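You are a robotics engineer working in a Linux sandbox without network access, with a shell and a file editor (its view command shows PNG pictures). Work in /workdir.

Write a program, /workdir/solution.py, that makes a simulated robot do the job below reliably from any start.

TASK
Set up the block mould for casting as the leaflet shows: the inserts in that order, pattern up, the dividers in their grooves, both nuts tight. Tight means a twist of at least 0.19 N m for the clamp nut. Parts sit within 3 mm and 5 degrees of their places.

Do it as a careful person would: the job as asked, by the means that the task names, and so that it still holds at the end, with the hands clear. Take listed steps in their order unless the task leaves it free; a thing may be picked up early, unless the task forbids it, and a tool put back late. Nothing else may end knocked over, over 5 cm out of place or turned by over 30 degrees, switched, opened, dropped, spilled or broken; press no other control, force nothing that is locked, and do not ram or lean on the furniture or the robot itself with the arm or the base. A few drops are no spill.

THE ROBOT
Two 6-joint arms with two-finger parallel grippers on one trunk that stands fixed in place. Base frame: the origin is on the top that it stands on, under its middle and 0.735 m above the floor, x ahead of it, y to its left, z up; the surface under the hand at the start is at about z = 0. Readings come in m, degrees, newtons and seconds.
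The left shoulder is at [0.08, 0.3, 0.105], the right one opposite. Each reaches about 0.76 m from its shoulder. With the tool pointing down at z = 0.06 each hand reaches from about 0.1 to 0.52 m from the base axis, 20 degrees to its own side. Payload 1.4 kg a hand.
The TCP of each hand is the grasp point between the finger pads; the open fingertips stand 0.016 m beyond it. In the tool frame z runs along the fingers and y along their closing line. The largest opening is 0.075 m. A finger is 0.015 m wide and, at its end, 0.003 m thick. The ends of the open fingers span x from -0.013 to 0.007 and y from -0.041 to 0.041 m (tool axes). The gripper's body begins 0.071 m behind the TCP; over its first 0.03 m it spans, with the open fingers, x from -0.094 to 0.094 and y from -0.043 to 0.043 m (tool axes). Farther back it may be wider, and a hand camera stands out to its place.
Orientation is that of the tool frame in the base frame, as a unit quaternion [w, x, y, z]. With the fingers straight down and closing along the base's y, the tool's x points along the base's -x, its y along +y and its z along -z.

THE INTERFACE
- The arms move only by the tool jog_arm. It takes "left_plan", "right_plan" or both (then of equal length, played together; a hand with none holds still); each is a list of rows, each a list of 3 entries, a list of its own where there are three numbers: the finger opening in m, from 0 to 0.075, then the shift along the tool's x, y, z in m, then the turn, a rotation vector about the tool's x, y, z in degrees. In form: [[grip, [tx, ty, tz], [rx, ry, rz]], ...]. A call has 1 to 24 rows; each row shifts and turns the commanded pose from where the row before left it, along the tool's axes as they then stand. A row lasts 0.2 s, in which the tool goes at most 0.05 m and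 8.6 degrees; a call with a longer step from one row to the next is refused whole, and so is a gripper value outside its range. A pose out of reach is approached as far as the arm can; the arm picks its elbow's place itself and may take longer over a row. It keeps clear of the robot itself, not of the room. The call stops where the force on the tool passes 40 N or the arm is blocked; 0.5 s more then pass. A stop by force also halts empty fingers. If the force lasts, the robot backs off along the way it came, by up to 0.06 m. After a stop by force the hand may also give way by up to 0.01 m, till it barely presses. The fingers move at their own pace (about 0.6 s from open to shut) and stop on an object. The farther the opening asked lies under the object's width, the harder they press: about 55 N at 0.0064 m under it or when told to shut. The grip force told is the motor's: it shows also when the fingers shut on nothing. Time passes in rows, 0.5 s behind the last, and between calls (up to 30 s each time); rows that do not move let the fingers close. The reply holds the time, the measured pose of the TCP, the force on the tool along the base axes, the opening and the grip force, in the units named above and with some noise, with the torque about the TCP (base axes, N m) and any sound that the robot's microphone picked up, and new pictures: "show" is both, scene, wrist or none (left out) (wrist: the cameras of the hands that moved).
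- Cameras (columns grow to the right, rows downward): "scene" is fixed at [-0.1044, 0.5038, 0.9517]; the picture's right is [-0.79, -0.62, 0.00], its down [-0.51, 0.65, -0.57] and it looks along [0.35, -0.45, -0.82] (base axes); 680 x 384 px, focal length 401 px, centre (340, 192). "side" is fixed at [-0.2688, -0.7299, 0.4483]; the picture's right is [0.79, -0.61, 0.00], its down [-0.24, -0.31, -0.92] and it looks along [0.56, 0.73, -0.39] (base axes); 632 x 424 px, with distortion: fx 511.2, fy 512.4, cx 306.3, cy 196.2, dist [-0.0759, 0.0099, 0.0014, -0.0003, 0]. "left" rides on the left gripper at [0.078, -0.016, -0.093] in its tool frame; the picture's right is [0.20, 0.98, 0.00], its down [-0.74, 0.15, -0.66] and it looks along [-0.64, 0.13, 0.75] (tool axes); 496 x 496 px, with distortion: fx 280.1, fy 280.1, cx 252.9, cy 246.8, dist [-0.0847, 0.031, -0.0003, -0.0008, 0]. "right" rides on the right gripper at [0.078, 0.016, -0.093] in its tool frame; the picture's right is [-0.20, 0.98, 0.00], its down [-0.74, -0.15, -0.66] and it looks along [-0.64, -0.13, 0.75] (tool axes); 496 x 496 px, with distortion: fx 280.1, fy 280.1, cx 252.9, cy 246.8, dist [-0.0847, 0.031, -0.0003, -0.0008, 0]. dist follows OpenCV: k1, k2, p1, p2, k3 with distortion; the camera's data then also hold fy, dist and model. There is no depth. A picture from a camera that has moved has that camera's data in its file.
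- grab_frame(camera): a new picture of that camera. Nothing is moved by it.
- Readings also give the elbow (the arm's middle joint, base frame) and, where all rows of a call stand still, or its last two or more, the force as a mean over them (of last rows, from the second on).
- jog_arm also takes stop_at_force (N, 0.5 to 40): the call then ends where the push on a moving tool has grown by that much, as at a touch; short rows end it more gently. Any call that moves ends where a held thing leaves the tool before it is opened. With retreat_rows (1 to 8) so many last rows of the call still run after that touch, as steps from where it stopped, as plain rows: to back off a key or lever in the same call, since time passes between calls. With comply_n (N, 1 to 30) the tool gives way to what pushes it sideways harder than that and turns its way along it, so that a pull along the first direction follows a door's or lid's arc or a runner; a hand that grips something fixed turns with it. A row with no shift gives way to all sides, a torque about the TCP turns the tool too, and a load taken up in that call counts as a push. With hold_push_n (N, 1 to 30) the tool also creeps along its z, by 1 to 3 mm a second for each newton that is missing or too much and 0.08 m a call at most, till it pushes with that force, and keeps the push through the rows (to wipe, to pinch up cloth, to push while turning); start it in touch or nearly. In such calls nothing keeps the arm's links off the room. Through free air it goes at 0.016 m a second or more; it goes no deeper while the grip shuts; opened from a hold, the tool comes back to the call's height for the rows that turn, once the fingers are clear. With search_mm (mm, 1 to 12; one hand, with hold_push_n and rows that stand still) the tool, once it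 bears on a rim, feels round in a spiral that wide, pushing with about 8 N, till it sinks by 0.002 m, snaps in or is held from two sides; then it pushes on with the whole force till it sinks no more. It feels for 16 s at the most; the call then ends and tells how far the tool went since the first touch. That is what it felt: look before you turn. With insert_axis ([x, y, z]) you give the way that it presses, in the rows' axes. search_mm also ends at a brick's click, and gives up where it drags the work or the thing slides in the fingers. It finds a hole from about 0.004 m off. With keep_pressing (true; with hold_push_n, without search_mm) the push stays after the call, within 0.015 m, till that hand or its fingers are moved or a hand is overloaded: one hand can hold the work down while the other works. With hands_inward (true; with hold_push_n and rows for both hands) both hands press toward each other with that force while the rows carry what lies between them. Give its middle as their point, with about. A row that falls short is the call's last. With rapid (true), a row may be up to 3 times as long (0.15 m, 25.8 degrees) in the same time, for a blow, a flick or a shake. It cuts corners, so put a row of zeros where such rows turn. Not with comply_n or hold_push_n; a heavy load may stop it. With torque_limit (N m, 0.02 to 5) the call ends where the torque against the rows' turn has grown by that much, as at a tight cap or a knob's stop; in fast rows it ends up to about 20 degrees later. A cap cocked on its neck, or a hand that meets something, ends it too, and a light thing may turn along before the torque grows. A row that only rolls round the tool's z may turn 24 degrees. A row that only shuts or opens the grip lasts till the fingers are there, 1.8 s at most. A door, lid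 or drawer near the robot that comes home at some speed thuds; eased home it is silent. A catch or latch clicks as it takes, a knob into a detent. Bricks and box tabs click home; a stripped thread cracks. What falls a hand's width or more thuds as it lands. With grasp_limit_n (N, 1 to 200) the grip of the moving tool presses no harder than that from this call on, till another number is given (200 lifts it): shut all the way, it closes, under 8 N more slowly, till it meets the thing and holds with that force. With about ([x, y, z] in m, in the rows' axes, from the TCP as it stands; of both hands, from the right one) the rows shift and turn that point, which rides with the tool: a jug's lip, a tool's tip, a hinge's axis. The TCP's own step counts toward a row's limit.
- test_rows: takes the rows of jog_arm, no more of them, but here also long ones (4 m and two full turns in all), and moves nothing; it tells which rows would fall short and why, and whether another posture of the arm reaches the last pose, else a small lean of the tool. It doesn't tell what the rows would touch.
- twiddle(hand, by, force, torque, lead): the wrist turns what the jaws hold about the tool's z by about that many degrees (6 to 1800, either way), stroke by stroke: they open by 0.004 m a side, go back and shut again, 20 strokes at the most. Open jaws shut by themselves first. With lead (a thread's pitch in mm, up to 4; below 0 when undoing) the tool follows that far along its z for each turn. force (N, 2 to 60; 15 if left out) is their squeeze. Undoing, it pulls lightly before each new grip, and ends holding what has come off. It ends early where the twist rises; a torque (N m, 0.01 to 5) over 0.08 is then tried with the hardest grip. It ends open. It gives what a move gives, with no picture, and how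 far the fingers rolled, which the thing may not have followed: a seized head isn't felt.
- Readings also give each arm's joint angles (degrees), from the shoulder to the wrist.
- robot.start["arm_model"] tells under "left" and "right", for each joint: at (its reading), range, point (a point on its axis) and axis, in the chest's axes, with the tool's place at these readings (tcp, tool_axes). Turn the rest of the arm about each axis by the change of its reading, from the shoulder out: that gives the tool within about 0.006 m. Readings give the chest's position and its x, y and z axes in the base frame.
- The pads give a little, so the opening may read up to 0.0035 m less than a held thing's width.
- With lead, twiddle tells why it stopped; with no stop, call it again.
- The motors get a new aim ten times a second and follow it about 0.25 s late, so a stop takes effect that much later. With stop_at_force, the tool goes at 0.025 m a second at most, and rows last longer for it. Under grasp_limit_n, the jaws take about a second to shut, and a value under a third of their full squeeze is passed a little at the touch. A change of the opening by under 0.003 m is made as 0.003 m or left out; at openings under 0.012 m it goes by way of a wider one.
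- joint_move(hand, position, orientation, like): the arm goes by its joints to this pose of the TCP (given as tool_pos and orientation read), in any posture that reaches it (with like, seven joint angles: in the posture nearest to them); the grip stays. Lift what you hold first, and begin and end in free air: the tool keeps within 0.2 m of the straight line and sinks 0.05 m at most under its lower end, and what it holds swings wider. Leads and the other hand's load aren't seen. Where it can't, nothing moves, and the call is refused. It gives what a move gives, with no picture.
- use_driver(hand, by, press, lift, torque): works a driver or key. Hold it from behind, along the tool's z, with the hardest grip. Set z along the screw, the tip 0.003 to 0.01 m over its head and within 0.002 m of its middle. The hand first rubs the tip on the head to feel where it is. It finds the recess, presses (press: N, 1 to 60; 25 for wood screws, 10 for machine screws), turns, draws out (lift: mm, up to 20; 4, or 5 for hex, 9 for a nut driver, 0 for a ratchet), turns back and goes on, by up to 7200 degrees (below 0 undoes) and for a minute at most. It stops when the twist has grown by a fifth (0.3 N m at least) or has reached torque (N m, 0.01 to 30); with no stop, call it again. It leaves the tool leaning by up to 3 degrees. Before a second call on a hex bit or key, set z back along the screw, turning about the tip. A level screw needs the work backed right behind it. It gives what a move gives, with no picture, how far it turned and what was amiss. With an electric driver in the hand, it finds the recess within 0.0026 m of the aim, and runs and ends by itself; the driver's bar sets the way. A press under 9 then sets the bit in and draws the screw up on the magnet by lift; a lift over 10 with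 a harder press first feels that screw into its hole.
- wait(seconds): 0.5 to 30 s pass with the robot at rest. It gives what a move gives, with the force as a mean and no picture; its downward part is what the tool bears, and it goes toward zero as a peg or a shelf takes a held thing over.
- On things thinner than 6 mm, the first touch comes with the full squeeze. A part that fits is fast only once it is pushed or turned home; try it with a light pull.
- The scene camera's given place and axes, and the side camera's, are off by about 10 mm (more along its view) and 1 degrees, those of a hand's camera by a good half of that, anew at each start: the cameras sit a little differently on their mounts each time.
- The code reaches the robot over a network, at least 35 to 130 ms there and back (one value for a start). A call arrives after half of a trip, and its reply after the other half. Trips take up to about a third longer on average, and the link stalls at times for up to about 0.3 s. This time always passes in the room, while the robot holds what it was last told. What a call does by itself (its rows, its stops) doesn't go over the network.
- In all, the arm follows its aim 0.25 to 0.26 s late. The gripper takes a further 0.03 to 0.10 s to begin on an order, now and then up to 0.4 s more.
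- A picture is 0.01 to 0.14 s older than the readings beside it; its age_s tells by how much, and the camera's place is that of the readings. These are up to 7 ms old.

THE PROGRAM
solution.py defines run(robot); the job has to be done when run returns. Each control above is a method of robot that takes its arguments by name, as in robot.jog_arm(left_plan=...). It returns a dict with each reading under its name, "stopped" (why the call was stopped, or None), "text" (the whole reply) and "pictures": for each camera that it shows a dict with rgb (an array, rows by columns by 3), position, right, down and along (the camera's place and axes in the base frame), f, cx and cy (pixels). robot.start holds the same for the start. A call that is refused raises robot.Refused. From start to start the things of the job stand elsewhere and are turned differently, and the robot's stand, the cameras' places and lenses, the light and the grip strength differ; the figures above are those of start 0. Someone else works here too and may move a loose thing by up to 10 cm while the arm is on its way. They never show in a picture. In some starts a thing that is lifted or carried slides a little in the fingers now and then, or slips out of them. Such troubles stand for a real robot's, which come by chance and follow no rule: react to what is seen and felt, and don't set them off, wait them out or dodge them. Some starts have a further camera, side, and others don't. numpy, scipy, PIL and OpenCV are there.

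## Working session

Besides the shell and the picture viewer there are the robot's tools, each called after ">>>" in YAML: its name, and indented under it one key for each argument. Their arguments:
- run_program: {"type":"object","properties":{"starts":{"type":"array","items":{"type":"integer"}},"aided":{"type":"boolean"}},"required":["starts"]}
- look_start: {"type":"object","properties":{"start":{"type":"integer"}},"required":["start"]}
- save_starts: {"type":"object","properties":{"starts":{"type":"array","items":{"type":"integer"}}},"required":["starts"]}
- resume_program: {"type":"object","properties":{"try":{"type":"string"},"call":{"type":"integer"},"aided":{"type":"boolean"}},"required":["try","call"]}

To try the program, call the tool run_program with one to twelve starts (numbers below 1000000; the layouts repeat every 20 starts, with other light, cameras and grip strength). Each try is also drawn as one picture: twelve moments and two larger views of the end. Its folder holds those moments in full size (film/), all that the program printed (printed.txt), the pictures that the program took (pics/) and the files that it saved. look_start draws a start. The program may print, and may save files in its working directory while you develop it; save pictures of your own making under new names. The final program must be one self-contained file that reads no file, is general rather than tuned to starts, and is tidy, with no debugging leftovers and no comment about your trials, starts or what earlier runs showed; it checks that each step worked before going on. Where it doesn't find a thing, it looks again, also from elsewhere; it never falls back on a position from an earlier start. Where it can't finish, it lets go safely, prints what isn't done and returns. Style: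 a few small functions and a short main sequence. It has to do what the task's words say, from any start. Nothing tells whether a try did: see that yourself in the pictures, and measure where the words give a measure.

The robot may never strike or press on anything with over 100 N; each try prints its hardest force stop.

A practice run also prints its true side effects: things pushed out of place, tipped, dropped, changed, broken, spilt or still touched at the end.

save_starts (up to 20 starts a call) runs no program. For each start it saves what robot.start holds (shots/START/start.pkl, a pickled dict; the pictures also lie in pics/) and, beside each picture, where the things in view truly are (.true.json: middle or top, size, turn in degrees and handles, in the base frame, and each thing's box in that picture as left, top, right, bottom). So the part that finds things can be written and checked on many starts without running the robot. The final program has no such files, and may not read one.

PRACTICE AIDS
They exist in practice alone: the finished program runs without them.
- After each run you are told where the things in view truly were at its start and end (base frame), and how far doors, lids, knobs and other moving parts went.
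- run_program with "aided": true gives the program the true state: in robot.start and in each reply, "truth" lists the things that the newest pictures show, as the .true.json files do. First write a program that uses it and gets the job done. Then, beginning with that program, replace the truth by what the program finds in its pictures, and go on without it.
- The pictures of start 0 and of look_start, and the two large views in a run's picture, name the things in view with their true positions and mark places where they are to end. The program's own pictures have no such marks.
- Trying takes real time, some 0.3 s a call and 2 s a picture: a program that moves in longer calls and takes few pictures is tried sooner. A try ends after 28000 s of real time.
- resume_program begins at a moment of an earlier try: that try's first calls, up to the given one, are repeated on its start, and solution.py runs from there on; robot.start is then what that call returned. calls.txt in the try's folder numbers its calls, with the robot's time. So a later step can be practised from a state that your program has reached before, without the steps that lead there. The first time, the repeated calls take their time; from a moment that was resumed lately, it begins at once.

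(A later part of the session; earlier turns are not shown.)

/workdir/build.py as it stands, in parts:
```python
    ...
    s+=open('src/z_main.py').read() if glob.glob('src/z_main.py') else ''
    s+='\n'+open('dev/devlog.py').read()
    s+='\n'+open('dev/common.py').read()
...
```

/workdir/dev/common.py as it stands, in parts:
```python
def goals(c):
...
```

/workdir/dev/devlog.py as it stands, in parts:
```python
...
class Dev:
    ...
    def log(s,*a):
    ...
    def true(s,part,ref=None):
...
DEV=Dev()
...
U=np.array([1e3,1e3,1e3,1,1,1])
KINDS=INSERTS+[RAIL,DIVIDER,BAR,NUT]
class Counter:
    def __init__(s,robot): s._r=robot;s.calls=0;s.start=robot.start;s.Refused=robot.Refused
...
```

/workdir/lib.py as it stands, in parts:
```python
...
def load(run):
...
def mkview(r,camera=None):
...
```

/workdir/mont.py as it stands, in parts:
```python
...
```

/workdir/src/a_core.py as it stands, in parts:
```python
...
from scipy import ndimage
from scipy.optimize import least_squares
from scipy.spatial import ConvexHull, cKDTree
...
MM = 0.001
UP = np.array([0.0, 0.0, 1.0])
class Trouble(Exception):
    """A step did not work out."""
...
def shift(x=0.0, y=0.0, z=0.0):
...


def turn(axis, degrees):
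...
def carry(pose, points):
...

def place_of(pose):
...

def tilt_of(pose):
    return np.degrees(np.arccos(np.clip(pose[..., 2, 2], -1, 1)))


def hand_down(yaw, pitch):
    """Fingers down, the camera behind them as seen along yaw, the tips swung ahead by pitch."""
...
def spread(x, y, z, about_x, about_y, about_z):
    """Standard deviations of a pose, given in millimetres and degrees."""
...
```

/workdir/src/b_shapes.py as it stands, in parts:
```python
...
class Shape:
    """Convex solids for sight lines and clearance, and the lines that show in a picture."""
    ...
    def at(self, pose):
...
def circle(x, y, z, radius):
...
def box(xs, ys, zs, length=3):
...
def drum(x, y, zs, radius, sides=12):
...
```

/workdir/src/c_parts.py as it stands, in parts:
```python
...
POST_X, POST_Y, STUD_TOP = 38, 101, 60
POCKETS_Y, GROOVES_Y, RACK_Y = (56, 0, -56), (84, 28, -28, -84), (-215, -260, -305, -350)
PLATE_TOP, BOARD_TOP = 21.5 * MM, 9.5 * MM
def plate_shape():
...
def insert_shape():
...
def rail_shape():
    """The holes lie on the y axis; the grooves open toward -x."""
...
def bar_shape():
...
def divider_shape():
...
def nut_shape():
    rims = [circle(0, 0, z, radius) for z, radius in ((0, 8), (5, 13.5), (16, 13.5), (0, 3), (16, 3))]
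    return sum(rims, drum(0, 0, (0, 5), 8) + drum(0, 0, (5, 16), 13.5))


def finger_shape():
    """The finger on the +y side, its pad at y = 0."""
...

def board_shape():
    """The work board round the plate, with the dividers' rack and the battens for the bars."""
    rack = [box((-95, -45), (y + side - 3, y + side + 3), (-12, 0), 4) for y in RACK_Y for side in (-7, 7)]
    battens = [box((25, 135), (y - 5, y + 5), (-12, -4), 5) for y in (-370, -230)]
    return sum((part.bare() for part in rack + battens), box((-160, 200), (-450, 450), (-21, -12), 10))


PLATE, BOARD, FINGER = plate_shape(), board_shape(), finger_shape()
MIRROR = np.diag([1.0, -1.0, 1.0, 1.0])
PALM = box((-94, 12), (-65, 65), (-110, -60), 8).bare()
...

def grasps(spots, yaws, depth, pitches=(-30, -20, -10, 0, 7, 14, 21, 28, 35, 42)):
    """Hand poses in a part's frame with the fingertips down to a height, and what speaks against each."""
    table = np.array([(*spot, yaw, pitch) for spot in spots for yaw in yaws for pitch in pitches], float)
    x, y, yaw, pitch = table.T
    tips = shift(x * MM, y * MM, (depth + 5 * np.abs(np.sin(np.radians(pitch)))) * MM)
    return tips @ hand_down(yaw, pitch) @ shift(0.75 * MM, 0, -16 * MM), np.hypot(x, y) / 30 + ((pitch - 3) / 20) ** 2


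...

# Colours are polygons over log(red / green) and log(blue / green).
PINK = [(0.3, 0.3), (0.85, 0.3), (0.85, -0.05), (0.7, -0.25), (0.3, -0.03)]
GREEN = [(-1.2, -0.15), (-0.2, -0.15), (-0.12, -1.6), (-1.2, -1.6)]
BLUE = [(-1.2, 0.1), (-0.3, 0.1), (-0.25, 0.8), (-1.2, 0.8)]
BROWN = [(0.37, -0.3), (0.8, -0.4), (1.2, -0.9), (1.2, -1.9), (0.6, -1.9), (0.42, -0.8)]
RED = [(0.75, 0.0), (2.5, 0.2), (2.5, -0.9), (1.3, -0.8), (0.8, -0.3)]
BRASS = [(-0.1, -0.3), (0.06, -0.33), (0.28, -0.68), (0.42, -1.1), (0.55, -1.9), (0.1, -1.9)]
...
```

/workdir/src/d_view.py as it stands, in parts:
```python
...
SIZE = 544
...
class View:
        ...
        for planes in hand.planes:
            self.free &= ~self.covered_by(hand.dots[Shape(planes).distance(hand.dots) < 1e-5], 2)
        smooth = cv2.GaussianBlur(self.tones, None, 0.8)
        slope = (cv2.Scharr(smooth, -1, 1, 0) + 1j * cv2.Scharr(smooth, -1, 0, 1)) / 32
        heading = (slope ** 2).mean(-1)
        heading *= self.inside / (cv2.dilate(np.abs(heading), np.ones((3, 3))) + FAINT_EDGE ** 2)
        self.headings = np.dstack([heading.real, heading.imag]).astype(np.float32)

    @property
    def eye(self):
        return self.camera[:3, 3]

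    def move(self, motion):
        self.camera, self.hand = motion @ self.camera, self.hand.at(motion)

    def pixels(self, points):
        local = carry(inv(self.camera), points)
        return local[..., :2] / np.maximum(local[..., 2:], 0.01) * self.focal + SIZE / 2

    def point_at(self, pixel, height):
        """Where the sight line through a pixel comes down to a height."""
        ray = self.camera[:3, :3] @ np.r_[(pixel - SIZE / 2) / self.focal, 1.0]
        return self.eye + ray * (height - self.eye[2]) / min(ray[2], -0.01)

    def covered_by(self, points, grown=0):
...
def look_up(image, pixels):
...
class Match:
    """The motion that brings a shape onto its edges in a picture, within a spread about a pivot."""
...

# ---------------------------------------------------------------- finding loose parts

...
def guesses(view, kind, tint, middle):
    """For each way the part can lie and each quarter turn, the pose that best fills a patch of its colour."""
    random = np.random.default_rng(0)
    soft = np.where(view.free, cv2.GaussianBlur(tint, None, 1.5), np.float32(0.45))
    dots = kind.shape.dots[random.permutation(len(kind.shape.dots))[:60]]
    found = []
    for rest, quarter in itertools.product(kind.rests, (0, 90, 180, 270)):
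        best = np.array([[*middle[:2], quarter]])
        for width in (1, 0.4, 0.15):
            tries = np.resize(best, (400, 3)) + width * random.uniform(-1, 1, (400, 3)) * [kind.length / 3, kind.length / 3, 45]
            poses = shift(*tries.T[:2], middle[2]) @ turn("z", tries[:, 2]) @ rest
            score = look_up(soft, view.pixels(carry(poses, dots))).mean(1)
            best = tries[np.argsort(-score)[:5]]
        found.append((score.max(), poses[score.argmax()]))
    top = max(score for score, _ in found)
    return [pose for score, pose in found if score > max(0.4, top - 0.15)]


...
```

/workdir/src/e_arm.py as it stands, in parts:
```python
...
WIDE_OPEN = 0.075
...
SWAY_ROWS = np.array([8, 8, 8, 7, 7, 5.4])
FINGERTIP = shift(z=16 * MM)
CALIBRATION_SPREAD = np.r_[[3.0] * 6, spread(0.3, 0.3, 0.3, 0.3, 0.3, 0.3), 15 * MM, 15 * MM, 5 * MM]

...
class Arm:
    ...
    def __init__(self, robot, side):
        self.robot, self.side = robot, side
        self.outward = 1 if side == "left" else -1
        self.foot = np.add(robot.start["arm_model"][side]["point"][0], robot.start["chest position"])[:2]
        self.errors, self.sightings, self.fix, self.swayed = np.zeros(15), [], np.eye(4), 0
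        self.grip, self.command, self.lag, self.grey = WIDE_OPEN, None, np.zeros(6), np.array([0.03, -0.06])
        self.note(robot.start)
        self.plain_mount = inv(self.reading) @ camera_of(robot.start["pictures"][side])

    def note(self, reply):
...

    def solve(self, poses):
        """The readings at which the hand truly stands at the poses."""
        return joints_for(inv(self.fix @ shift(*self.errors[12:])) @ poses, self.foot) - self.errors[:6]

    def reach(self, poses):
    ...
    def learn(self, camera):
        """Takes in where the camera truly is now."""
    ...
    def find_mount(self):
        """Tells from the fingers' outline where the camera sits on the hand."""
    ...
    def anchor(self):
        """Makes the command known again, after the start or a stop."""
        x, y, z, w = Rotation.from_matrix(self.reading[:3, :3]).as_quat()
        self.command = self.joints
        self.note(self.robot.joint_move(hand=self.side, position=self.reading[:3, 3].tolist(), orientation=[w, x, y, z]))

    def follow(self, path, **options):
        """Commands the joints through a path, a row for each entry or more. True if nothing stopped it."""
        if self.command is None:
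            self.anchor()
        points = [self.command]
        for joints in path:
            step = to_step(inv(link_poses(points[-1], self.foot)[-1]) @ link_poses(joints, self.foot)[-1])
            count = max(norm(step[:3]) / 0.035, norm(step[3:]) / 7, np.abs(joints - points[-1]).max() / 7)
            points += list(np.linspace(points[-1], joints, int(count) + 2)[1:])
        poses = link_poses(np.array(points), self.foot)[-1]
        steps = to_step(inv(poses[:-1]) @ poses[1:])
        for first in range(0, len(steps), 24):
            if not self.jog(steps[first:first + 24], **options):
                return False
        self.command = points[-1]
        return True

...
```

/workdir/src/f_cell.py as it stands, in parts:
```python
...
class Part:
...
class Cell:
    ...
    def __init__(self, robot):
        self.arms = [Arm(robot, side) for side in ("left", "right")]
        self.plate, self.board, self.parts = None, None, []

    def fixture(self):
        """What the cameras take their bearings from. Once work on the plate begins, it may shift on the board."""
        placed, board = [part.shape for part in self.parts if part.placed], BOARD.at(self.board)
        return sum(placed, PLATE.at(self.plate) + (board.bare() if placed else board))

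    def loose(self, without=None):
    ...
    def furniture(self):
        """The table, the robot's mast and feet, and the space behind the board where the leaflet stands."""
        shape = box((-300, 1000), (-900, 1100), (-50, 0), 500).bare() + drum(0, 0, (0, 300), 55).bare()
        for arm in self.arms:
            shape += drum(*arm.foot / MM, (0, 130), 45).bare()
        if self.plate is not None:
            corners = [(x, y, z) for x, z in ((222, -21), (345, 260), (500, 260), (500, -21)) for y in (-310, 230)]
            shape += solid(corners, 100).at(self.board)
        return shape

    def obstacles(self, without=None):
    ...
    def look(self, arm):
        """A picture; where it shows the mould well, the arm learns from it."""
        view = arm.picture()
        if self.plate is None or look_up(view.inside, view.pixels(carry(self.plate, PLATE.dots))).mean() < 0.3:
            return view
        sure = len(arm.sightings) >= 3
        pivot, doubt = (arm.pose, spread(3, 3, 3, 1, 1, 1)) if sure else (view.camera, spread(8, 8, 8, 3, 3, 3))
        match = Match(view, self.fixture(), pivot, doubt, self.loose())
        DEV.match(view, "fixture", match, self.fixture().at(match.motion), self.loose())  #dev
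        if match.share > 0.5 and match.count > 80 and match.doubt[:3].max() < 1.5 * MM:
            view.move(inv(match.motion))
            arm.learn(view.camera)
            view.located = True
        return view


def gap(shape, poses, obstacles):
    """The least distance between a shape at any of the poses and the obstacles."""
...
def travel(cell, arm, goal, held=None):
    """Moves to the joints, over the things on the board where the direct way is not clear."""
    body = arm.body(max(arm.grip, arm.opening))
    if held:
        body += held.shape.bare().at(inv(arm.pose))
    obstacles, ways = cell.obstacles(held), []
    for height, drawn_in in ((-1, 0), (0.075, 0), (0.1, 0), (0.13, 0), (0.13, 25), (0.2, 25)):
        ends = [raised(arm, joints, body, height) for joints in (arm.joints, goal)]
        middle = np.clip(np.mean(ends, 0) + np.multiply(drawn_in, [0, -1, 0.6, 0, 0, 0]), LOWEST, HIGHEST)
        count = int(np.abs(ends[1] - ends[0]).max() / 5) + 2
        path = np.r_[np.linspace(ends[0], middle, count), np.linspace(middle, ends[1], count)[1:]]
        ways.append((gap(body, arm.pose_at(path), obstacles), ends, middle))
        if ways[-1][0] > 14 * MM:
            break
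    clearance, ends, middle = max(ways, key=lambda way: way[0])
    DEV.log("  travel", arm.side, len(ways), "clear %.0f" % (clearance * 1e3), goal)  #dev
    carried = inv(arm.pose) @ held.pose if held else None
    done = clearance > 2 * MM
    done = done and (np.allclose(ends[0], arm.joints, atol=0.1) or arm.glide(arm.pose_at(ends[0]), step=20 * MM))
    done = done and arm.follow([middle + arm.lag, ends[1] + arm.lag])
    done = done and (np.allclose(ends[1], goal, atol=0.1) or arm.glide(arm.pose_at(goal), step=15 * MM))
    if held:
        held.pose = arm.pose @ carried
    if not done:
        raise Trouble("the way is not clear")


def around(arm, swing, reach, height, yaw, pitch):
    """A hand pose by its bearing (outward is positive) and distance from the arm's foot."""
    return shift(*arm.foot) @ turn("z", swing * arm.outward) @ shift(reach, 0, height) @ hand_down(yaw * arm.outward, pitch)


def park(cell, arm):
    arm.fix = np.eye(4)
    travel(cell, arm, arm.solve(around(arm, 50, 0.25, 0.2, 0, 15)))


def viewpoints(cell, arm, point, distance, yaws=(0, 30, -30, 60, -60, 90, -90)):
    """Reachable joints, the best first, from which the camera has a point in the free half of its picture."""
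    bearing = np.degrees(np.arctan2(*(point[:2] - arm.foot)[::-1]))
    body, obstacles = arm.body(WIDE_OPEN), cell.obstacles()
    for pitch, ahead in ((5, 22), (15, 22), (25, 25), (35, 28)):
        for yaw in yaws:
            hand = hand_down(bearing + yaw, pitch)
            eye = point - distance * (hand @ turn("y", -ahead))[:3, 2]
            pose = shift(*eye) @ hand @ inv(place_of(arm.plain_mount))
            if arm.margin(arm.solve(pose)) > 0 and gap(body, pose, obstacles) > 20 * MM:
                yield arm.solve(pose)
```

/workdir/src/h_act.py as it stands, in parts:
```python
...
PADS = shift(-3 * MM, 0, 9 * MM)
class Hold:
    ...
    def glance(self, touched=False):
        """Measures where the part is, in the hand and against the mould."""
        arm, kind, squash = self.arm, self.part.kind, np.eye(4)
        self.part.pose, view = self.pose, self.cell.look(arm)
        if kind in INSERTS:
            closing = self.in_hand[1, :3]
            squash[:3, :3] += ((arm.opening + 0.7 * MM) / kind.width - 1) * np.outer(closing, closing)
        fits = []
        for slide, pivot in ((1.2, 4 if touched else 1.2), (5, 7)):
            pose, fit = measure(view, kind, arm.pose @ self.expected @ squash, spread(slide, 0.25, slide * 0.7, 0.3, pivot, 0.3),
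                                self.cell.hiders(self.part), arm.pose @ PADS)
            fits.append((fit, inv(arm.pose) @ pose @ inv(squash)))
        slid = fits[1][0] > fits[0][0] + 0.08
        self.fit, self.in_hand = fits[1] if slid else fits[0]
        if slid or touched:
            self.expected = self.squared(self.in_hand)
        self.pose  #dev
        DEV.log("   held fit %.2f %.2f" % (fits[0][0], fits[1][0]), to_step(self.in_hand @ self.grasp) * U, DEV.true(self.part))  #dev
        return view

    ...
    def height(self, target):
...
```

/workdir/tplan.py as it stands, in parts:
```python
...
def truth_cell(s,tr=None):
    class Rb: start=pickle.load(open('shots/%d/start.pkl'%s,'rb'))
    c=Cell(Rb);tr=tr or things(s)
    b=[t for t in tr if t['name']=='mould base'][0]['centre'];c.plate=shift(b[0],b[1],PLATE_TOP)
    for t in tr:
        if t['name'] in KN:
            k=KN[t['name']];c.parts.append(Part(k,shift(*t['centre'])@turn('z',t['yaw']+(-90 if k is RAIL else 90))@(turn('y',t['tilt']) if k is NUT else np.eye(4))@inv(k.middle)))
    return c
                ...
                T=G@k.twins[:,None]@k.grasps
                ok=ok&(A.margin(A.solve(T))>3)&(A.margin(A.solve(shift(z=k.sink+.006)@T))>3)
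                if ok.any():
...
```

```bash
cd /workdir && cat truth.py; sed -i 's/k.sink+.006/k.sink+.014/; s/c.plate=shift(b\[0\]/c.board=c.plate=shift(b[0]/' tplan.py; python3 tplan.py; cat > tc.py <<'EOF'
from lib import *
import json
for run in sorted(os.listdir('runs')):
    if not os.path.exists(f'runs/{run}/truth.pkl') or run[:3] not in('008','011','013'): continue
    R=load(run);tr=pickle.load(open(f'runs/{run}/truth.pkl','rb'));b=[t for t in tr if t['name']=='mould base'][0]['centre'];P=shift(b[0],b[1],PLATE_TOP)
    for side in('left','right'):
        o=[]
        for r in [r for r in R if r['side']==side and ('true_camera' in r or any(m[0]=='fixture' and m[2]>.7 for m in r['matches']))][1:3]:
            v=mkview(r,r.get('true_camera'))
            if 'true_camera' not in r: v.move(inv(Match(v,PLATE.at(P),v.camera,spread(8,8,8,3,3,3)).motion))
            for x in(-62,55):
                px=v.pixels(carry(P,np.array([(x,y,0) for y in range(-110,111,10)])*MM))
                o.append(np.r_[np.median(look_up(v.chroma,px),0),np.median(look_up(v.rgb[...,1],px))])
        print(run,side[0],*o)
EOF
python3 tc.py
```

```text
import json,glob
def things(s):
    out={}
    best=[]
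    for f in glob.glob(f'shots/{s}/pics/*.true.json'):
        t=json.load(open(f))['things']
        for x in t:
            k=(x['name'],tuple(x['centre']))
            out[k]=x
    return sorted(out.values(),key=lambda x:x['name'])
if __name__=='__main__':
    for s in range(20):
        print('---',s)
        for x in things(s):
            if x['name']=='divider' : print('  div',x['centre'],x['yaw'],end='')
        print()
        for x in things(s):
            if x['name']!='divider': print('  ',x['name'],x['centre'],x['size'] if s==0 else '',x['yaw'],x['tilt'])
0 33 1 flo:l0 pyr:l0 rin:l0 rai:l0,l0 rai:l0,-- div:r1,r1,r1,r1 div:r0,r0,r0,r0 div:r0,r0,r0,r0 div:r0,r0,r0,r0 cla:r0,r0 cla:r0,r0 nut:r0,r1 nut:r0,r1
1 38 21 flo:l0 pyr:l0 rin:l0 rai:l3,l0 rai:--,l0 div:l0,l0,l0,l2 div:l0,l0,l0,l2 div:l0,l0,l0,l2 div:l0,l0,l0,l2 cla:l2,l4 cla:l2,r4 nut:l0,l3 nut:l0,l3
2 38 1 flo:l0 pyr:l0 rin:l0 rai:l1,l4 rai:l0,-- div:r2,r2,r2,r2 div:r1,r1,r1,r1 div:r0,r0,r0,r0 div:r0,r0,r0,r0 cla:r1,r1 cla:r0,r0 nut:r0,r0 nut:r0,r0
3 33 -4 flo:l0 pyr:l0 rin:l0 rai:l1,l1 rai:l0,l0 div:r0,r0,r0,r0 div:r0,r0,r0,r0 div:r0,r0,r0,r0 div:r0,r0,r0,r0 cla:r0,r0 cla:r0,r0 nut:r0,r0 nut:r0,r0
4 38 -9 flo:r0 pyr:l1 rin:r1 rai:l3,-- rai:l1,l1 div:r0,r0,r0,r0 div:r0,r0,r0,r0 div:r0,r0,r0,r0 div:r0,r0,r0,r0 cla:r0,r0 cla:r0,r0 nut:r0,r1 nut:r0,r1
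5 33 6 flo:l0 pyr:l0 rin:l0 rai:l0,l0 rai:l0,l0 div:l1,r1,r1,r1 div:l1,r1,r1,r1 div:r0,r0,r0,r0 div:r0,r0,r0,r0 cla:r1,r1 cla:r0,r0 nut:l0,r0 nut:l0,r0
6 38 -9 flo:r0 pyr:r0 rin:l2 rai:--,l3 rai:--,-- div:r0,r0,r0,r0 div:r0,r0,r0,r0 div:r0,r0,r0,r0 div:r0,r0,r0,r0 cla:r0,r0 cla:r0,r0 nut:r0,r0 nut:r0,r0
7 33 16 flo:l0 pyr:l0 rin:l0 rai:l0,l0 rai:l0,l0 div:l0,l0,l1,l4 div:l0,l0,l1,l4 div:l0,l0,l1,r3 div:l0,l0,l1,r1 cla:l2,r3 cla:r1,r1 nut:l0,r3 nut:l0,r2
8 33 6 flo:l0 pyr:l0 rin:l0 rai:l0,l0 rai:l0,l0 div:l1,r1,r1,r1 div:l1,r1,r1,r1 div:r0,r0,r0,r0 div:r0,r0,r0,r0 cla:r1,r1 cla:r0,r0 nut:r3,r0 nut:r3,r0
9 38 6 flo:l0 pyr:l0 rin:l0 rai:l0,-- rai:l0,l1 div:l2,r4,r4,r4 div:l2,r2,r2,r2 div:r0,r0,r0,r0 div:r0,r0,r0,r0 cla:r1,r1 cla:r0,r0 nut:r1,r1 nut:r0,r0
10 33 11 flo:l0 pyr:l0 rin:l0 rai:l0,l0 rai:l0,l0 div:l0,l1,--,-- div:l0,l1,r3,r3 div:l0,l1,r1,r1 div:l0,r0,r0,r0 cla:r1,r1 cla:r0,r0 nut:r1,r1 nut:r0,r0
11 38 -9 flo:l0 pyr:l1 rin:r0 rai:--,-- rai:l1,l1 div:r0,r0,r0,r0 div:r0,r0,r0,r0 div:r0,r0,r0,r0 div:r0,r0,r0,r0 cla:r0,r0 cla:r0,r0 nut:r0,r0 nut:r0,r0
12 38 -4 flo:l0 pyr:l0 rin:r0 rai:l2,-- rai:l0,l1 div:r1,r1,r1,r1 div:r0,r0,r0,r0 div:r0,r0,r0,r0 div:r0,r0,r0,r0 cla:r0,r0 cla:r0,r0 nut:r0,r0 nut:r0,r0
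13 38 6 flo:l0 pyr:l0 rin:l0 rai:l0,-- rai:l0,l1 div:l2,r4,r4,r4 div:l2,r2,r2,r2 div:r0,r0,r0,r0 div:r0,r0,r0,r0 cla:r1,r1 cla:r0,r0 nut:r1,r1 nut:r0,r0
14 33 6 flo:l0 pyr:l0 rin:l0 rai:l2,l0 rai:l0,l0 div:l1,r1,r1,r1 div:l1,r1,r1,r1 div:r0,r0,r0,r0 div:r0,r0,r0,r0 cla:r1,r1 cla:r0,r0 nut:r0,r0 nut:r0,r0
15 38 -4 flo:l0 pyr:l0 rin:r0 rai:l2,l2 rai:l0,-- div:r1,r1,r1,r1 div:r0,r0,r0,r0 div:r0,r0,r0,r0 div:r0,r0,r0,r0 cla:r0,r0 cla:r0,r0 nut:r0,r0 nut:r0,r0
16 38 1 flo:l0 pyr:l0 rin:l0 rai:l1,l4 rai:l0,l0 div:r2,r2,r2,r2 div:r1,r1,r1,r1 div:r0,r0,r0,r0 div:r0,r0,r0,r0 cla:r1,r1 cla:r0,r0 nut:l0,r0 nut:l0,r0
17 38 11 flo:l0 pyr:l0 rin:l0 rai:l0,l0 rai:l0,-- div:l0,l2,--,-- div:l0,l2,r4,r4 div:l0,l2,r2,r2 div:l0,r0,r0,r0 cla:r3,r3 cla:r1,r1 nut:r2,r2 nut:r1,r1
18 38 -4 flo:l0 pyr:l0 rin:r0 rai:l2,r6 rai:l0,l0 div:r1,r1,r1,r1 div:r0,r0,r0,r0 div:r0,r0,r0,r0 div:r0,r0,r0,r0 cla:r0,r0 cla:r0,r0 nut:r0,r0 nut:r0,r0
19 38 -9 flo:l0 pyr:l1 rin:r0 rai:l3,l3 rai:l1,-- div:r0,r0,r0,r0 div:r0,r0,r0,r0 div:r0,r0,r0,r0 div:r0,r0,r0,r0 cla:r0,r0 cla:r0,r0 nut:r0,r0 nut:r0,r0
008_start0 l [ 0.72 -0.92 80.39] [  0.    -0.03 183.04] [  0.44  -0.79 161.21] [ -0.    -0.03 146.39]
008_start0 r [  0.6   -0.84 121.99] [ -0.02  -0.08 109.63] [ 0.7  -0.98 74.77] [ -0.01  -0.08 163.7 ]
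008_start1 l [  0.72  -0.9  113.02] [  0.06  -0.08 169.65] [  0.61  -0.69 118.63] [  0.06  -0.08 122.26]
008_start1 r [  0.47  -0.61 149.2 ] [  0.04  -0.06 182.57]
008_start12 l [ 0.76 -1.01 86.16] [  0.04  -0.07 188.87] [  0.62  -0.81 127.81] [  0.04  -0.07 113.18]
008_start12 r [  0.5   -0.67 144.4 ] [  0.04  -0.08 139.63] [ 0.73 -0.95 95.19] [  0.04  -0.07 170.15]
008_start15 l [ 0.72 -0.95 82.66] [ -0.01  -0.03 178.39] [  0.55  -0.72 135.94] [ -0.    -0.03 123.15]
008_start15 r [  0.03  -0.05 164.95] [  0.05  -0.07 105.  ] [  0.03  -0.05 183.59] [  0.04  -0.06 134.75]
008_start7 l [  0.74  -1.07 108.16] [  0.07  -0.11 184.08] [  0.56  -0.73 144.92] [  0.08  -0.12 136.25]
008_start7 r [  0.57  -0.77 133.08] [  0.05  -0.11 152.54]
008_start8 l [ 0.74 -1.   80.97] [  0.01  -0.04 161.77] [  0.6   -0.67 105.44] [  0.01  -0.04 113.11]
008_start8 r [  0.48  -0.78 155.3 ] [  0.03  -0.06 142.08] [ 0.73 -0.95 88.97] [  0.03  -0.06 200.99]
011_start0 l [ 0.67 -0.76 93.94] [  0.    -0.04 129.17] [  0.63  -0.77 129.59] [ -0.    -0.03 127.03]
011_start0 r [  0.62  -0.86 112.51] [ -0.02  -0.08 106.92] [ 0.66 -0.84 95.66] [ -0.01  -0.08 125.54]
011_start10 l [  0.64  -0.59 112.05] [ 0.04 -0.09 97.62] [  0.67  -0.75 106.99] [  0.04  -0.08 112.58]
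011_start10 r
011_start17 l [  0.68  -0.65 106.17] [ 0.07 -0.11 96.9 ] [  0.69  -0.72 106.03] [  0.07  -0.09 120.19]
011_start17 r [  0.59  -0.78 137.85] [  0.08  -0.11 126.9 ] [ 0.81 -1.07 69.84] [  0.08  -0.1  177.84]
011_start18 l [ 0.66 -0.74 95.49] [ -0.    -0.02 103.64] [  0.62  -0.73 120.46] [ -0.01  -0.01 106.91]
011_start18 r [  0.71  -0.82 119.08] [  0.07  -0.06 125.87] [ 0.76 -0.81 84.83] [  0.08  -0.06 125.15]
011_start3 l [  0.59  -0.49 118.63] [ 0.04 -0.05 61.25] [ 0.66 -0.6  91.59] [ 0.08 -0.04 36.83]
011_start3 r [  0.62  -0.54 115.32] [  0.     0.03 126.21] [  0.62  -0.56 111.24] [  0.01   0.02 105.86]
013_start0 l [  0.61  -0.64 127.91] [  0.01  -0.04 106.97] [  0.64  -0.77 129.41] [ -0.    -0.03 123.33]
013_start0 r [  0.62  -0.87 112.68] [ -0.02  -0.08 106.82] [ 0.66 -0.83 98.55] [ -0.01  -0.08 127.45]
013_start17 l [  0.67  -0.65 108.57] [ 0.07 -0.11 94.23] [  0.67  -0.66 105.73] [  0.07  -0.09 119.36]
013_start17 r [  0.58  -0.78 139.05] [  0.08  -0.11 128.59] [ 0.81 -1.08 70.29] [  0.08  -0.1  177.92]
013_start18 l [ 0.66 -0.75 94.38] [ -0.    -0.02 109.81] [  0.62  -0.74 121.85] [ -0.01  -0.01 106.21]
013_start18 r [  0.71  -0.84 118.98] [  0.07  -0.06 128.81] [ 0.76 -0.8  85.43] [  0.07  -0.06 124.39]
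013_start3 l [ 0.66 -0.65 96.1 ] [ 0.09 -0.09 32.01] [ 0.44 -0.3  67.69] [ 0.09 -0.07 36.14]
013_start3 r [  0.62  -0.62 123.4 ] [  0.01   0.02 123.24] [  0.6   -0.56 118.6 ] [  0.01   0.02 103.8 ]
```

```bash
cd /workdir && python3 - <<'EOF'
import re
def sub(path,a,b,n=1):
    s=open(path).read();assert a in s,(path,a);open(path,'w').write(s.replace(a,b) if n==0 else s.replace(a,b,n))
sub('src/a_core.py','from scipy.optimize import least_squares','from scipy.optimize import least_squares, linear_sum_assignment')
sub('src/a_core.py','''def tilt_of(pose):''','''def yaw_of(vector):
    return np.degrees(np.arctan2(vector[1], vector[0]))


def tilt_of(pose):''')
P='src/c_parts.py'
sub(P,'''    rims = [circle(0, 0, z, radius) for z, radius in ((0, 8), (5, 13.5), (16, 13.5), (0, 3), (16, 3))]
    return sum(rims, drum(0, 0, (0, 5), 8) + drum(0, 0, (5, 16), 13.5))''','''    rims = [circle(0, 0, z, radius) for z, radius in ((0, 8), (5, 13.1), (16, 13.1), (0, 3), (16, 3))]
    return sum(rims, drum(0, 0, (0, 5), 8) + drum(0, 0, (5, 16), 13.1))''')
sub(P,'''def board_shape():
    """The work board round the plate, with the dividers' rack and the battens for the bars."""
    rack = [box((-95, -45), (y + side - 3, y + side + 3), (-12, 0), 4) for y in RACK_Y for side in (-7, 7)]
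    battens = [box((25, 135), (y - 5, y + 5), (-12, -4), 5) for y in (-370, -230)]
    return sum((part.bare() for part in rack + battens), box((-160, 200), (-450, 450), (-21, -12), 10))


PLATE, BOARD, FINGER = plate_shape(), board_shape(), finger_shape()
''','''def fittings_shape():
    """The dividers' rack and the battens for the bars, which are fixed to the work board."""
    rack = [box((RACK_X - 25, RACK_X + 25), (y + side - 3, y + side + 3), (-12, 0), 4) for y in RACK_Y for side in (-7, 7)]
    battens = [box((25, 135), (y - 5, y + 5), (-12, -4), 5) for y in (-370, -230)]
    return sum(rack + battens, Shape()).bare()


PLATE, FITTINGS, FINGER = plate_shape(), fittings_shape(), finger_shape()
SLAB = box((-160, 200), (-450, 450), (-21, -12), 10)
''')
sub(P,'''POCKETS_Y, GROOVES_Y, RACK_Y = (56, 0, -56), (84, 28, -28, -84), (-215, -260, -305, -350)''','''POCKETS_Y, GROOVES_Y = (56, 0, -56), (84, 28, -28, -84)
RACK_X, RACK_Y = -70, (-215, -260, -305, -350)''')
s=open(P).read()
s=s[:s.index('def grasps(')]+'''def grasps(spots, yaws, height, pitches=(-30, -20, -10, 0, 7, 14, 21, 28, 35, 42), pads=False):
    """Hand poses in a part's frame with the fingertips (or the pads) at a height, and what speaks against each."""
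    table = np.array([(*spot, yaw, pitch) for spot in spots for yaw in yaws for pitch in pitches], float)
    x, y, yaw, pitch = table.T
    clear = 0 if pads else 5 * np.abs(np.sin(np.radians(pitch)))
    hands = shift(x * MM, y * MM, (height + clear) * MM) @ hand_down(yaw, pitch) @ inv(PADS if pads else FINGERTIP)
    return hands, np.hypot(x, y) / 30 + ((pitch - 3) / 20) ** 2


def marks(spots, z):
    """For points in the holes and grooves of a top face: a point on the face before, the point, one behind."""
    return np.array([[(x + aside, y + along, z) for along in (-6.5, inside, 6.5)]
                     for x, y in spots for aside in (-1, 1) for inside in (-2, 0, 2)]) * MM


class Kind:
    """A sort of loose part: its shape and colours, how it can lie, how it is held and how far it sinks in."""

    def __init__(self, name, count, shape, colours, twins, holds, width, sink, squeeze=200, leans=(0,), marks=None):
        self.name, self.count, self.shape, self.colours, self.twins = name, count, shape, colours, np.array(twins)
        (self.grasps, self.awkward), self.width, self.sink, self.squeeze = holds, width * MM, sink * MM, squeeze
        self.middle = shift(*(shape.dots.min(0) + shape.dots.max(0)) / 2)
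        self.length, self.marks = np.ptp(shape.dots, axis=0).max(), marks
        self.rests = [self.leaning(lean) for lean in leans]

    def leaning(self, degrees):
        """The part on the floor, its middle over the origin."""
        pose = turn("y", degrees) @ inv(self.middle)
        return shift(z=-carry(pose, self.shape.dots)[:, 2].min()) @ pose


'''+s[s.index('# Colours are'):s.index('STEEL =')]+'''
SAME, HALF_TURN, QUARTERS, ALL_ROUND = np.eye(4), turn("z", 180), (0, 90, 180, 270), range(0, 360, 15)
ALONG, HOLES = (-60, -42, -14, 0, 14, 42, 60), [(0, y) for y in (-POST_Y, 0, POST_Y)]
INSERTS = [Kind(name + " insert", 1, insert_shape(), colours, turn("z", QUARTERS), grasps([(0, 0)], QUARTERS, 7),
                width=49, sink=4, squeeze=22) for name, colours in (("flower", PINK), ("pyramid", GREEN), ("ring", BLUE))]
RAIL = Kind("rail", 2, rail_shape(), BROWN, [SAME], grasps([(-2, y) for y in ALONG], (90, 270), 21),
            width=22, sink=STUD_TOP, marks=marks(HOLES + [(-10, y) for y in GROOVES_Y], 40))
DIVIDER = Kind("divider", 4, divider_shape(), None, [SAME, HALF_TURN], grasps([(0, 0)], (0, 180), 27), width=6, sink=40)
BAR = Kind("clamp bar", 2, bar_shape(), RED, [SAME, HALF_TURN], grasps([(0, y) for y in ALONG], (90, 270), 1),
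           width=24, sink=STUD_TOP - 40, marks=marks(HOLES, 8))
BAR.rests.append(shift(z=8 * MM) @ BAR.rests[0])
NUT = Kind("nut", 2, nut_shape(), BRASS, turn("z", ALL_ROUND),
           grasps([(0, 0)], ALL_ROUND, 11.5, (-60, -50, -30, -20, -10, 0, 7, 14, 21, 28, 35, 42, 55), pads=True),
           width=26.5, sink=STUD_TOP - 48, leans=(0, 44, 90))
KINDS = INSERTS + [RAIL, DIVIDER, BAR, NUT]
'''
s=s.replace('''MIRROR = np.diag''','''FINGERTIP, PADS = shift(-0.75 * MM, 0, 16 * MM), shift(-2.5 * MM, 0, 9 * MM)
MIRROR = np.diag''')
open(P,'w').write(s)
sub('src/e_arm.py','FINGERTIP = shift(z=16 * MM)\n','')
sub('src/e_arm.py','np.r_[[3.0] * 6, spread(0.3, 0.3, 0.3, 0.3, 0.3, 0.3), 15 * MM, 15 * MM, 5 * MM]','np.r_[5.0, [3.0] * 5, spread(0.3, 0.3, 0.3, 0.3, 0.3, 0.3), 30 * MM, 30 * MM, 5 * MM]')
sub('src/e_arm.py','''        self.note(self.robot.joint_move(hand=self.side, position=self.reading[:3, 3].tolist(), orientation=[w, x, y, z]))''',
'''        self.note(self.robot.joint_move(hand=self.side, position=self.reading[:3, 3].tolist(), orientation=[w, x, y, z],
                                        like=self.reply[self.side + "_joint angles"]))''')
sub('src/e_arm.py','''norm(step[3:]) / 7, np.abs(joints - points[-1]).max() / 7)''','''norm(step[3:]) / 8.2, np.abs(joints - points[-1]).max() / 8.2)''')
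sub('src/e_arm.py','''    def solve(self, poses):''','''    @property
    def stand(self):
        """Where the arm's foot is, as measured against the mould."""
        return self.foot + self.errors[12:14]

    def solve(self, poses):''')
V='src/d_view.py'
s=open(V).read()
s=s.replace('''    def point_at(self, pixel, height):
        """Where the sight line through a pixel comes down to a height."""
        ray = self.camera[:3, :3] @ np.r_[(pixel - SIZE / 2) / self.focal, 1.0]
        return self.eye + ray * (height - self.eye[2]) / min(ray[2], -0.01)
''','''    def points_at(self, pixels, height):
        """Where the sight lines through pixels come down to a height."""
        rays = (pixels - SIZE / 2) / self.focal @ self.camera[:3, :2].T + self.camera[:3, 2]
        return self.eye + rays * (height - self.eye[2]) / np.minimum(rays[..., 2:], -0.01)
''')
s=s[:s.index('# ---------------------------------------------------------------- finding loose')]+'''def slide_to_marks(view, kind, pose):
    """How far a long part has to slide along itself for its holes and grooves to stand out most."""
    slides = np.arange(-30, 31) * MM
    pixels = view.pixels(carry(pose @ shift(y=slides), kind.marks.reshape(-1, 3))).reshape(len(slides), -1, 3, 2)
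    before, inside, behind = np.moveaxis(look_up(cv2.GaussianBlur(view.tones, None, 0.8), pixels), 2, 0)
    contrast = np.minimum(norm(inside - before, axis=-1), norm(inside - behind, axis=-1)) - norm(before - behind, axis=-1) / 2
    score = (np.clip(contrast, 0, 0.4) * look_up(view.free, pixels).all(-1)).sum(1)
    clear = score.max() > 1.3 * score[np.abs(slides) < 1.5 * MM].max() + 0.8
    return slides[score > 0.95 * score.max()].mean() if clear else 0.0


def measure(view, kind, pose, doubt, hiders=Shape(), pivot=None):
    """The pose near a guess at which a part best fits the picture, and how well it fits (0 to 1)."""
    tint = view.tint(kind.colours) if kind.colours else None
    pivot = pose @ kind.middle if pivot is None else pivot
    match = Match(view, kind.shape.at(pose), pivot, doubt, hiders, tint)
    pose = match.motion @ pose
    slide = 0.0 if kind.marks is None else slide_to_marks(view, kind, pose)
    if slide:
        slid = pose @ shift(y=slide)
        other = Match(view, kind.shape.at(slid), pivot, np.minimum(doubt, spread(1, 1, 1, 1, 1, 1)), hiders, tint)
        DEV.log("    slide %.0f %.2f %.2f" % (slide * 1e3, match.share, other.share))  #dev
        if other.share > match.share - 0.02:
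            match, pose = other, other.motion @ slid
    DEV.match(view, kind.name, match, kind.shape.at(pose), hiders)  #dev
    if tint is None:
        return pose, match.share
    dots = carry(pose, kind.shape.dots)
    body = view.covered_by(dots) & view.free
    halo = view.covered_by(dots, 5) & view.free
    overlap = tint[body].sum() / (body.sum() + tint[halo & ~body].sum() + 1)
    return pose, np.sqrt(match.share * overlap) * min(1, look_up(view.inside, view.pixels(dots)).mean() / 0.7)
'''
open(V,'w').write(s)
C='src/f_cell.py'
sub(C,'''        self.plate, self.board, self.parts = None, None, []
''','''        self.plate, self.board, self.parts, self.working = None, None, [], None

    def spare(self, kind):
        return [part for part in self.parts if part.kind is kind and not part.placed]

    def missing(self, kind):
        return kind.count - sum(part.kind is kind for part in self.parts)
''')
sub(C,'''BOARD.at(self.board)''','''(SLAB + FITTINGS).at(self.board)''')
sub(C,'''        shape = box((-300, 1000), (-900, 1100), (-50, 0), 500).bare() + drum(0, 0, (0, 300), 55).bare()
        for arm in self.arms:
            shape += drum(*arm.foot / MM, (0, 130), 45).bare()
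''','''        mast = np.mean([arm.stand - arm.foot for arm in self.arms], 0)
        shape = box((-300, 1000), (-900, 1100), (-50, 0), 500).bare() + drum(*mast / MM, (0, 300), 50).bare()
        for arm in self.arms:
            shape += drum(*arm.stand / MM, (0, 130), 42).bare()
''')
sub(C,'''        sure = len(arm.sightings) >= 3
        pivot, doubt = (arm.pose, spread(3, 3, 3, 1, 1, 1)) if sure else (view.camera, spread(8, 8, 8, 3, 3, 3))
        match = Match(view, self.fixture(), pivot, doubt, self.loose())
        DEV.match(view, "fixture", match, self.fixture().at(match.motion), self.loose())  #dev
        if match.share > 0.5 and match.count > 80 and match.doubt[:3].max() < 1.5 * MM:
            view.move(inv(match.motion))
            arm.learn(view.camera)
            view.located = True
        return view
''','''        for doubt in [spread(3, 3, 3, 1, 1, 1), spread(8, 8, 8, 2.5, 2.5, 2.5)][len(arm.sightings) < 3:]:
            match = Match(view, self.fixture(), arm.pose, doubt, self.loose())
            DEV.match(view, "fixture", match, self.fixture().at(match.motion), self.loose())  #dev
            if match.share > 0.5 and match.count > 80 and match.doubt[:3].max() < 1.5 * MM:
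                view.move(inv(match.motion))
                arm.learn(view.camera)
                view.located = True
                break
        return view
''')
sub(C,'''    body = arm.body(max(arm.grip, arm.opening))
''','''    if cell.working not in (None, arm):
        park(cell, cell.working)
    cell.working, body = arm, arm.body(max(arm.grip, arm.opening))
''')
sub(C,'''    return shift(*arm.foot) @ turn("z", swing * arm.outward)''','''    return shift(*arm.stand) @ turn("z", swing * arm.outward)''')
sub(C,'''    travel(cell, arm, arm.solve(around(arm, 50, 0.25, 0.2, 0, 15)))
''','''    travel(cell, arm, arm.solve(around(arm, 50, 0.25, 0.2, 0, 15)))
    cell.working = None
''')
sub(C,'''    bearing = np.degrees(np.arctan2(*(point[:2] - arm.foot)[::-1]))
''','''    bearing = yaw_of(point[:2] - arm.stand)
''')
sub('dev/devlog.py','KINDS=INSERTS+[RAIL,DIVIDER,BAR,NUT]\n','')
EOF
cat > src/f_search.py <<'EOF'


# ---------------------------------------------------------------- finding the mould and the loose parts

FAR_VIEWS = [(swing, 0.34, 0.22, 0, 22) for swing in (-45, 0, 45)]
SURVEY = [(swing, 0.24, 0.16, -75, 10) for swing in (100, 60, 20, -20, -55)] + FAR_VIEWS
OTHER_VIEWS = ([(swing, 0.3, 0.15, 0, 10) for swing in (70, 25, -20, -60)]
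               + [(swing, 0.26, 0.15, 80, 10) for swing in (-85, -50, -10, 30, 70)])


def patches(mask):
    """The pixels of each connected patch, the largest first."""
    count, labels = cv2.connectedComponents(cv2.morphologyEx(np.uint8(mask), cv2.MORPH_OPEN, np.ones((3, 3))))
    return sorted((np.argwhere(labels == label)[:, ::-1] for label in range(1, count)), key=len, reverse=True)


def plate_in(view):
    """The pose of the mould's base plate, found by its orange strip, or None."""
    matches = []
    for pixels in patches(cv2.morphologyEx(view.tint(BROWN), cv2.MORPH_CLOSE, np.ones((5, 5))) * view.free)[:5]:
        middle, (length, width), yaw = cv2.minAreaRect(np.float32(view.points_at(pixels, PLATE_TOP)[:, :2]))
        for side in (0, 180) if 0.17 < max(length, width) < 0.33 and min(length, width) < 0.06 else ():
            guess = shift(*middle, PLATE_TOP) @ turn("z", yaw + side + 90 * (length > width)) @ shift(64 * MM)
            for doubt in (spread(8, 8, 20, 3, 3, 3), spread(4, 4, 8, 1.5, 1.5, 1.5)):
                match = Match(view, PLATE.at(guess), place_of(guess) @ inv(place_of(view.camera)) @ view.camera, doubt)
                guess = match.motion @ guess
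            DEV.match(view, "plate", match, PLATE.at(guess), Shape())  #dev
            matches.append((match.share * min(1, match.count / 200), guess))
    fit, pose = max(matches, key=lambda entry: entry[0], default=(0, None))
    return pose if fit > 0.65 else None


def go_and_look(cell, arm, joints):
    """A picture from a posture, or None where the arm cannot get there."""
    try:
        if arm.margin(joints) < 0:
            return None
        arm.grip, arm.fix = WIDE_OPEN, np.eye(4)
        travel(cell, arm, joints)
    except Trouble:
        return None
    arm.mount_known = arm.mount_known or arm.find_mount()
    return cell.look(arm)


def take_bearings(cell, arm):
    """Finds the base plate, and looks at it from several sides to learn the arm's errors and the colour of grey."""
    for stop in FAR_VIEWS + OTHER_VIEWS:
        view = go_and_look(cell, arm, arm.solve(around(arm, *stop)))
        seen = view and plate_in(view)
        if seen is not None:
            break
    else:
        raise Trouble("the mould base was not found")
    if cell.plate is None:
        cell.board = cell.plate = shift(*seen[:2, 3], PLATE_TOP) @ turn("z", yaw_of(seen[:, 0]))
    arm.sightings = []
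    arm.learn(cell.plate @ inv(seen) @ view.camera)
    bare = carry(seen, np.array([(55, y, 0) for y in range(-110, 111, 10)]) * MM)
    arm.grey = arm.grey + np.clip(np.median(look_up(view.chroma, view.pixels(bare)), 0), -0.08, 0.08)
    for yaws, distance in (((0, 20, -20), 0.26), ((55, 35, 20), 0.24), ((0, 20, -20), 0.19), ((-55, -35, -20), 0.24)):
        for joints in itertools.islice(viewpoints(cell, arm, cell.plate[:3, 3], distance, yaws), 1):
            go_and_look(cell, arm, joints)
    DEV.log("BEARINGS", arm.side, len(arm.sightings), arm.mount_known, arm.errors[:6], arm.errors[12:] * 1e3, arm.grey)  #dev


def guesses(view, kind, tint, middle):
    """For each way the part can lie and each quarter turn, the pose that best fills a patch of its colour."""
    random = np.random.default_rng(0)
    soft = np.where(view.free, cv2.GaussianBlur(tint, None, 1.5), np.float32(0.45))
    dots = kind.shape.dots[random.permutation(len(kind.shape.dots))[:60]]
    found = []
    for rest, quarter in itertools.product(kind.rests, QUARTERS):
        best = np.array([[*middle[:2], quarter]])
        for width in (1, 0.4, 0.15):
            tries = np.resize(best, (400, 3)) + width * random.uniform(-1, 1, (400, 3)) * [kind.length / 3, kind.length / 3, 45]
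            poses = shift(*tries.T[:2], middle[2]) @ turn("z", tries[:, 2]) @ rest
            score = look_up(soft, view.pixels(carry(poses, dots))).mean(1)
            best = tries[np.argsort(-score)[:5]]
        found.append((score.max(), poses[score.argmax()]))
    top = max(score for score, _ in found)
    return [pose for score, pose in found if score > max(0.4, top - 0.15)]


def by_colour(cell, view, kind):
    """The loose parts of a kind that a picture shows, as (pose, fit)."""
    tint, hiders, size = view.tint(kind.colours) * view.free, cell.fixture().bare(), np.sort(np.ptp(kind.shape.dots, axis=0))
    tint[view.covered_by(carry(cell.plate, PLATE.dots[PLATE.dots[:, 2] < MM]), 3)] = 0
    for _ in range(6):
        for pixels in patches(tint)[:1]:
            middle, fits = view.points_at(pixels.mean(0), BOARD_TOP + kind.middle[2, 3]), []
            x, y, _ = carry(inv(cell.board), middle[None])[0]
            distance = norm(middle - view.eye)
            if len(pixels) * (distance / view.focal) ** 2 > 0.2 * size[0] * size[2] and distance < 0.5 and x < 0.24:
                middle[2] = BOARD_TOP if abs(x - 0.02) < 0.19 and abs(y) < 0.46 else 0.0
                tilt = 1.5 if kind.length > 0.1 else 9
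                fits = [measure(view, kind, pose, spread(3, 3, 3, tilt, tilt, tilt + 1), hiders)
                        for pose in guesses(view, kind, tint, middle)]
            pose, fit = max(fits, key=lambda entry: entry[1], default=(None, 0))
            if fit > 0.45:
                tint[view.covered_by(carry(pose, kind.shape.dots), 3)] = 0
                yield pose, fit
            else:
                tint[tuple(pixels.T[::-1])] = 0


def in_rack(cell, view, kind):
    """The dividers that a picture shows in the slots of the rack, as (pose, fit)."""
    slots = cell.board @ shift(RACK_X * MM, np.multiply(RACK_Y, MM), -12 * MM)
    for index, slot in enumerate(slots):
        if norm(slot[:3, 3] - view.eye) < 0.45 and look_up(view.free, view.pixels(carry(slot, kind.shape.dots))).mean() > 0.9:
            others = sum((kind.shape.bare().at(other) for other in np.delete(slots, index, 0)), cell.fixture().bare())
            pose, fit = measure(view, kind, slot, spread(5, 5, 2, 1, 1, 1.5), others)
            if fit > 0.6:
                yield pose, fit


def take_in(cell, view, kind):
    """Adds what a picture shows to the known parts; of two sightings of one part the better stays."""
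    for pose, fit in (by_colour if kind.colours else in_rack)(cell, view, kind):
        seen = Part(kind, pose, fit - 0.5 * norm(pose[:3, 3] - view.eye))
        same = [part for part in cell.parts if part.kind is kind and part.shape.distance(seen.middle) < 14 * MM]
        DEV.log("  seen v%d" % view.n, kind.name, "%.2f %.2f" % (fit, seen.fit), "tilt %.0f" % tilt_of(pose), len(same), DEV.true(seen))  #dev
        if all(not part.placed and part.fit < seen.fit for part in same):
            cell.parts = [part for part in cell.parts if part not in same] + [seen]
    for part in sorted(cell.spare(kind), key=lambda part: part.fit)[:max(0, -cell.missing(kind))]:
        cell.parts.remove(part)


def survey(cell, arm, kinds, stops):
    for joints in stops:
        view = go_and_look(cell, arm, joints)
        for kind in kinds if view else ():
            take_in(cell, view, kind)


def search(cell, kind, arm=None, near=None):
    """Looks for the missing parts of a kind: round a point first, then everywhere."""
    stops = [] if arm is None else [(arm, joints) for yaws in ((0, 25, -25), (60, 40), (-60, -40))
                                    for joints in itertools.islice(viewpoints(cell, arm, near, 0.26, yaws), 1)]
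    stops += [(arm, arm.solve(around(arm, *stop))) for views in (OTHER_VIEWS, SURVEY) for arm in cell.arms for stop in views]
    for arm, joints in stops:
        if cell.missing(kind):
            survey(cell, arm, [kind], [joints])
    if not cell.spare(kind):
        raise Trouble("no %s was found" % kind.name)
EOF
cat > src/g_plan.py <<'EOF'


# ---------------------------------------------------------------- choosing a grasp

ROOM_TO_GRASP, ROOM_TO_RELEASE = 18 * MM, 2.5 * MM
TOO_AWKWARD, DETOUR = 6, 12


def strain(arm, poses, lift):
    """How hard hand poses, and the way straight up from them, are on the arm; infinite out of reach."""
    margin = np.minimum(arm.margin(arm.solve(poses)), arm.margin(arm.solve(shift(z=lift) @ poses)))
    return np.where(margin > 3, 6 / np.maximum(margin, 3), np.inf)


def crowding(arm, pose, opening, obstacles):
    """How near the hand comes to things at a pose and on the way down to it; infinite where it would touch."""
    room = gap(arm.body(opening), shift(z=np.array([0, 12, 30]) * MM) @ pose, obstacles)
    return np.inf if room < 0.3 * MM else 3 * max(0.0, 1 - room / (7 * MM))


def taking(cell, kind, poses):
    """The cost of grasping a part at poses, by arm and grasp."""
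    return np.stack([strain(arm, poses[..., None, :, :] @ kind.grasps, 40 * MM) for arm in cell.arms], -2)


def seating(cell, kind, goal):
    """The cost of holding a part at its goal, by twin of the goal, arm and grasp."""
    hands, awkward = goal @ kind.twins[:, None] @ kind.grasps, np.where(kind.awkward < TOO_AWKWARD, kind.awkward, np.inf)
    return np.stack([strain(arm, hands, kind.sink + 14 * MM) + awkward for arm in cell.arms], -2)


def best_move(cell, part, costs, targets):
    """Of the cheapest carries (by target, arm and grasp), the one that also leaves the hand most room."""
    kind, best = part.kind, (np.inf, None, None, None)
    at_start, at_end, picks, tries = cell.obstacles(), cell.obstacles(part), {}, 0
    for t, a, g in zip(*np.unravel_index(np.argsort(costs, axis=None), costs.shape)):
        if costs[t, a, g] + 0.7 >= best[0] or tries > 400:
            break
        arm, grasp = cell.arms[a], kind.grasps[g]
        if (a, g) not in picks:
            picks[a, g] = crowding(arm, part.pose @ grasp, kind.width + ROOM_TO_GRASP, at_start)
        if costs[t, a, g] + picks[a, g] < best[0]:
            cost = costs[t, a, g] + picks[a, g] + crowding(arm, targets[t] @ grasp, kind.width + ROOM_TO_RELEASE, at_end)
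            best, tries = min(best, (cost, arm, grasp, targets[t]), key=lambda move: move[0]), tries + 1
    return best


def direct_move(cell, part, goal):
    return best_move(cell, part, taking(cell, part.kind, part.pose) + seating(cell, part.kind, goal), goal @ part.kind.twins)


def detour(cell, part, goal):
    """The best carry to a free place on the board from which the goal can be reached. A nut rights itself there."""
    kind, taken = part.kind, cell.loose(part) + PLATE.at(cell.plate) + FITTINGS.at(cell.board)
    first, last, costs, targets = taking(cell, kind, part.pose), seating(cell, kind, goal).min(0), [], []
    for x, y, yaw in itertools.product(range(-120, 161, 40), range(-360, 361, 60), range(0, 360, 30)):
        spot = cell.board @ shift(x * MM, y * MM, -12 * MM) @ turn("z", yaw)
        footprint = carry(spot, carry(kind.rests[0], kind.shape.dots[::3]) * [1, 1, 0])
        on_board = SLAB.distance(carry(inv(cell.board), footprint) - 4 * MM * UP).max() < 0
        if on_board and taken.distance(footprint + 4 * MM * UP).min() > 22 * MM:
            onward = (taking(cell, kind, spot @ kind.rests[0]) + last).min()
            for lean in (0, 20, -20) if tilt_of(part.pose) > 30 else (0,):
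                targets.append(spot @ kind.leaning(lean))
                costs.append(first + taking(cell, kind, targets[-1]) + kind.awkward / 2 + onward)
    return best_move(cell, part, np.reshape(costs, (-1,) + first.shape), targets)


def choose(cell, kind, goals):
    """The part for the first of the goals, such that the others fit the other goals."""
    parts = cell.spare(kind)
    costs = [[min(DETOUR, (taking(cell, kind, part.pose) + seating(cell, kind, goal)).min()) for part in parts]
             for goal in goals[:len(parts)]]
    return parts[linear_sum_assignment(costs)[1][0]]
EOF
python3 - <<'EOF'
def sub(path,a,b):
    s=open(path).read();assert a in s,(path,a);open(path,'w').write(s.replace(a,b,1))
sub('/workdir/src/e_arm.py','''        self.errors, self.sightings, self.fix, self.swayed = np.zeros(15), [], np.eye(4), 0
''','''        self.errors, self.sightings, self.fix, self.swayed, self.mount_known = np.zeros(15), [], np.eye(4), 0, False
''')
EOF
```

```text
(no output)
```

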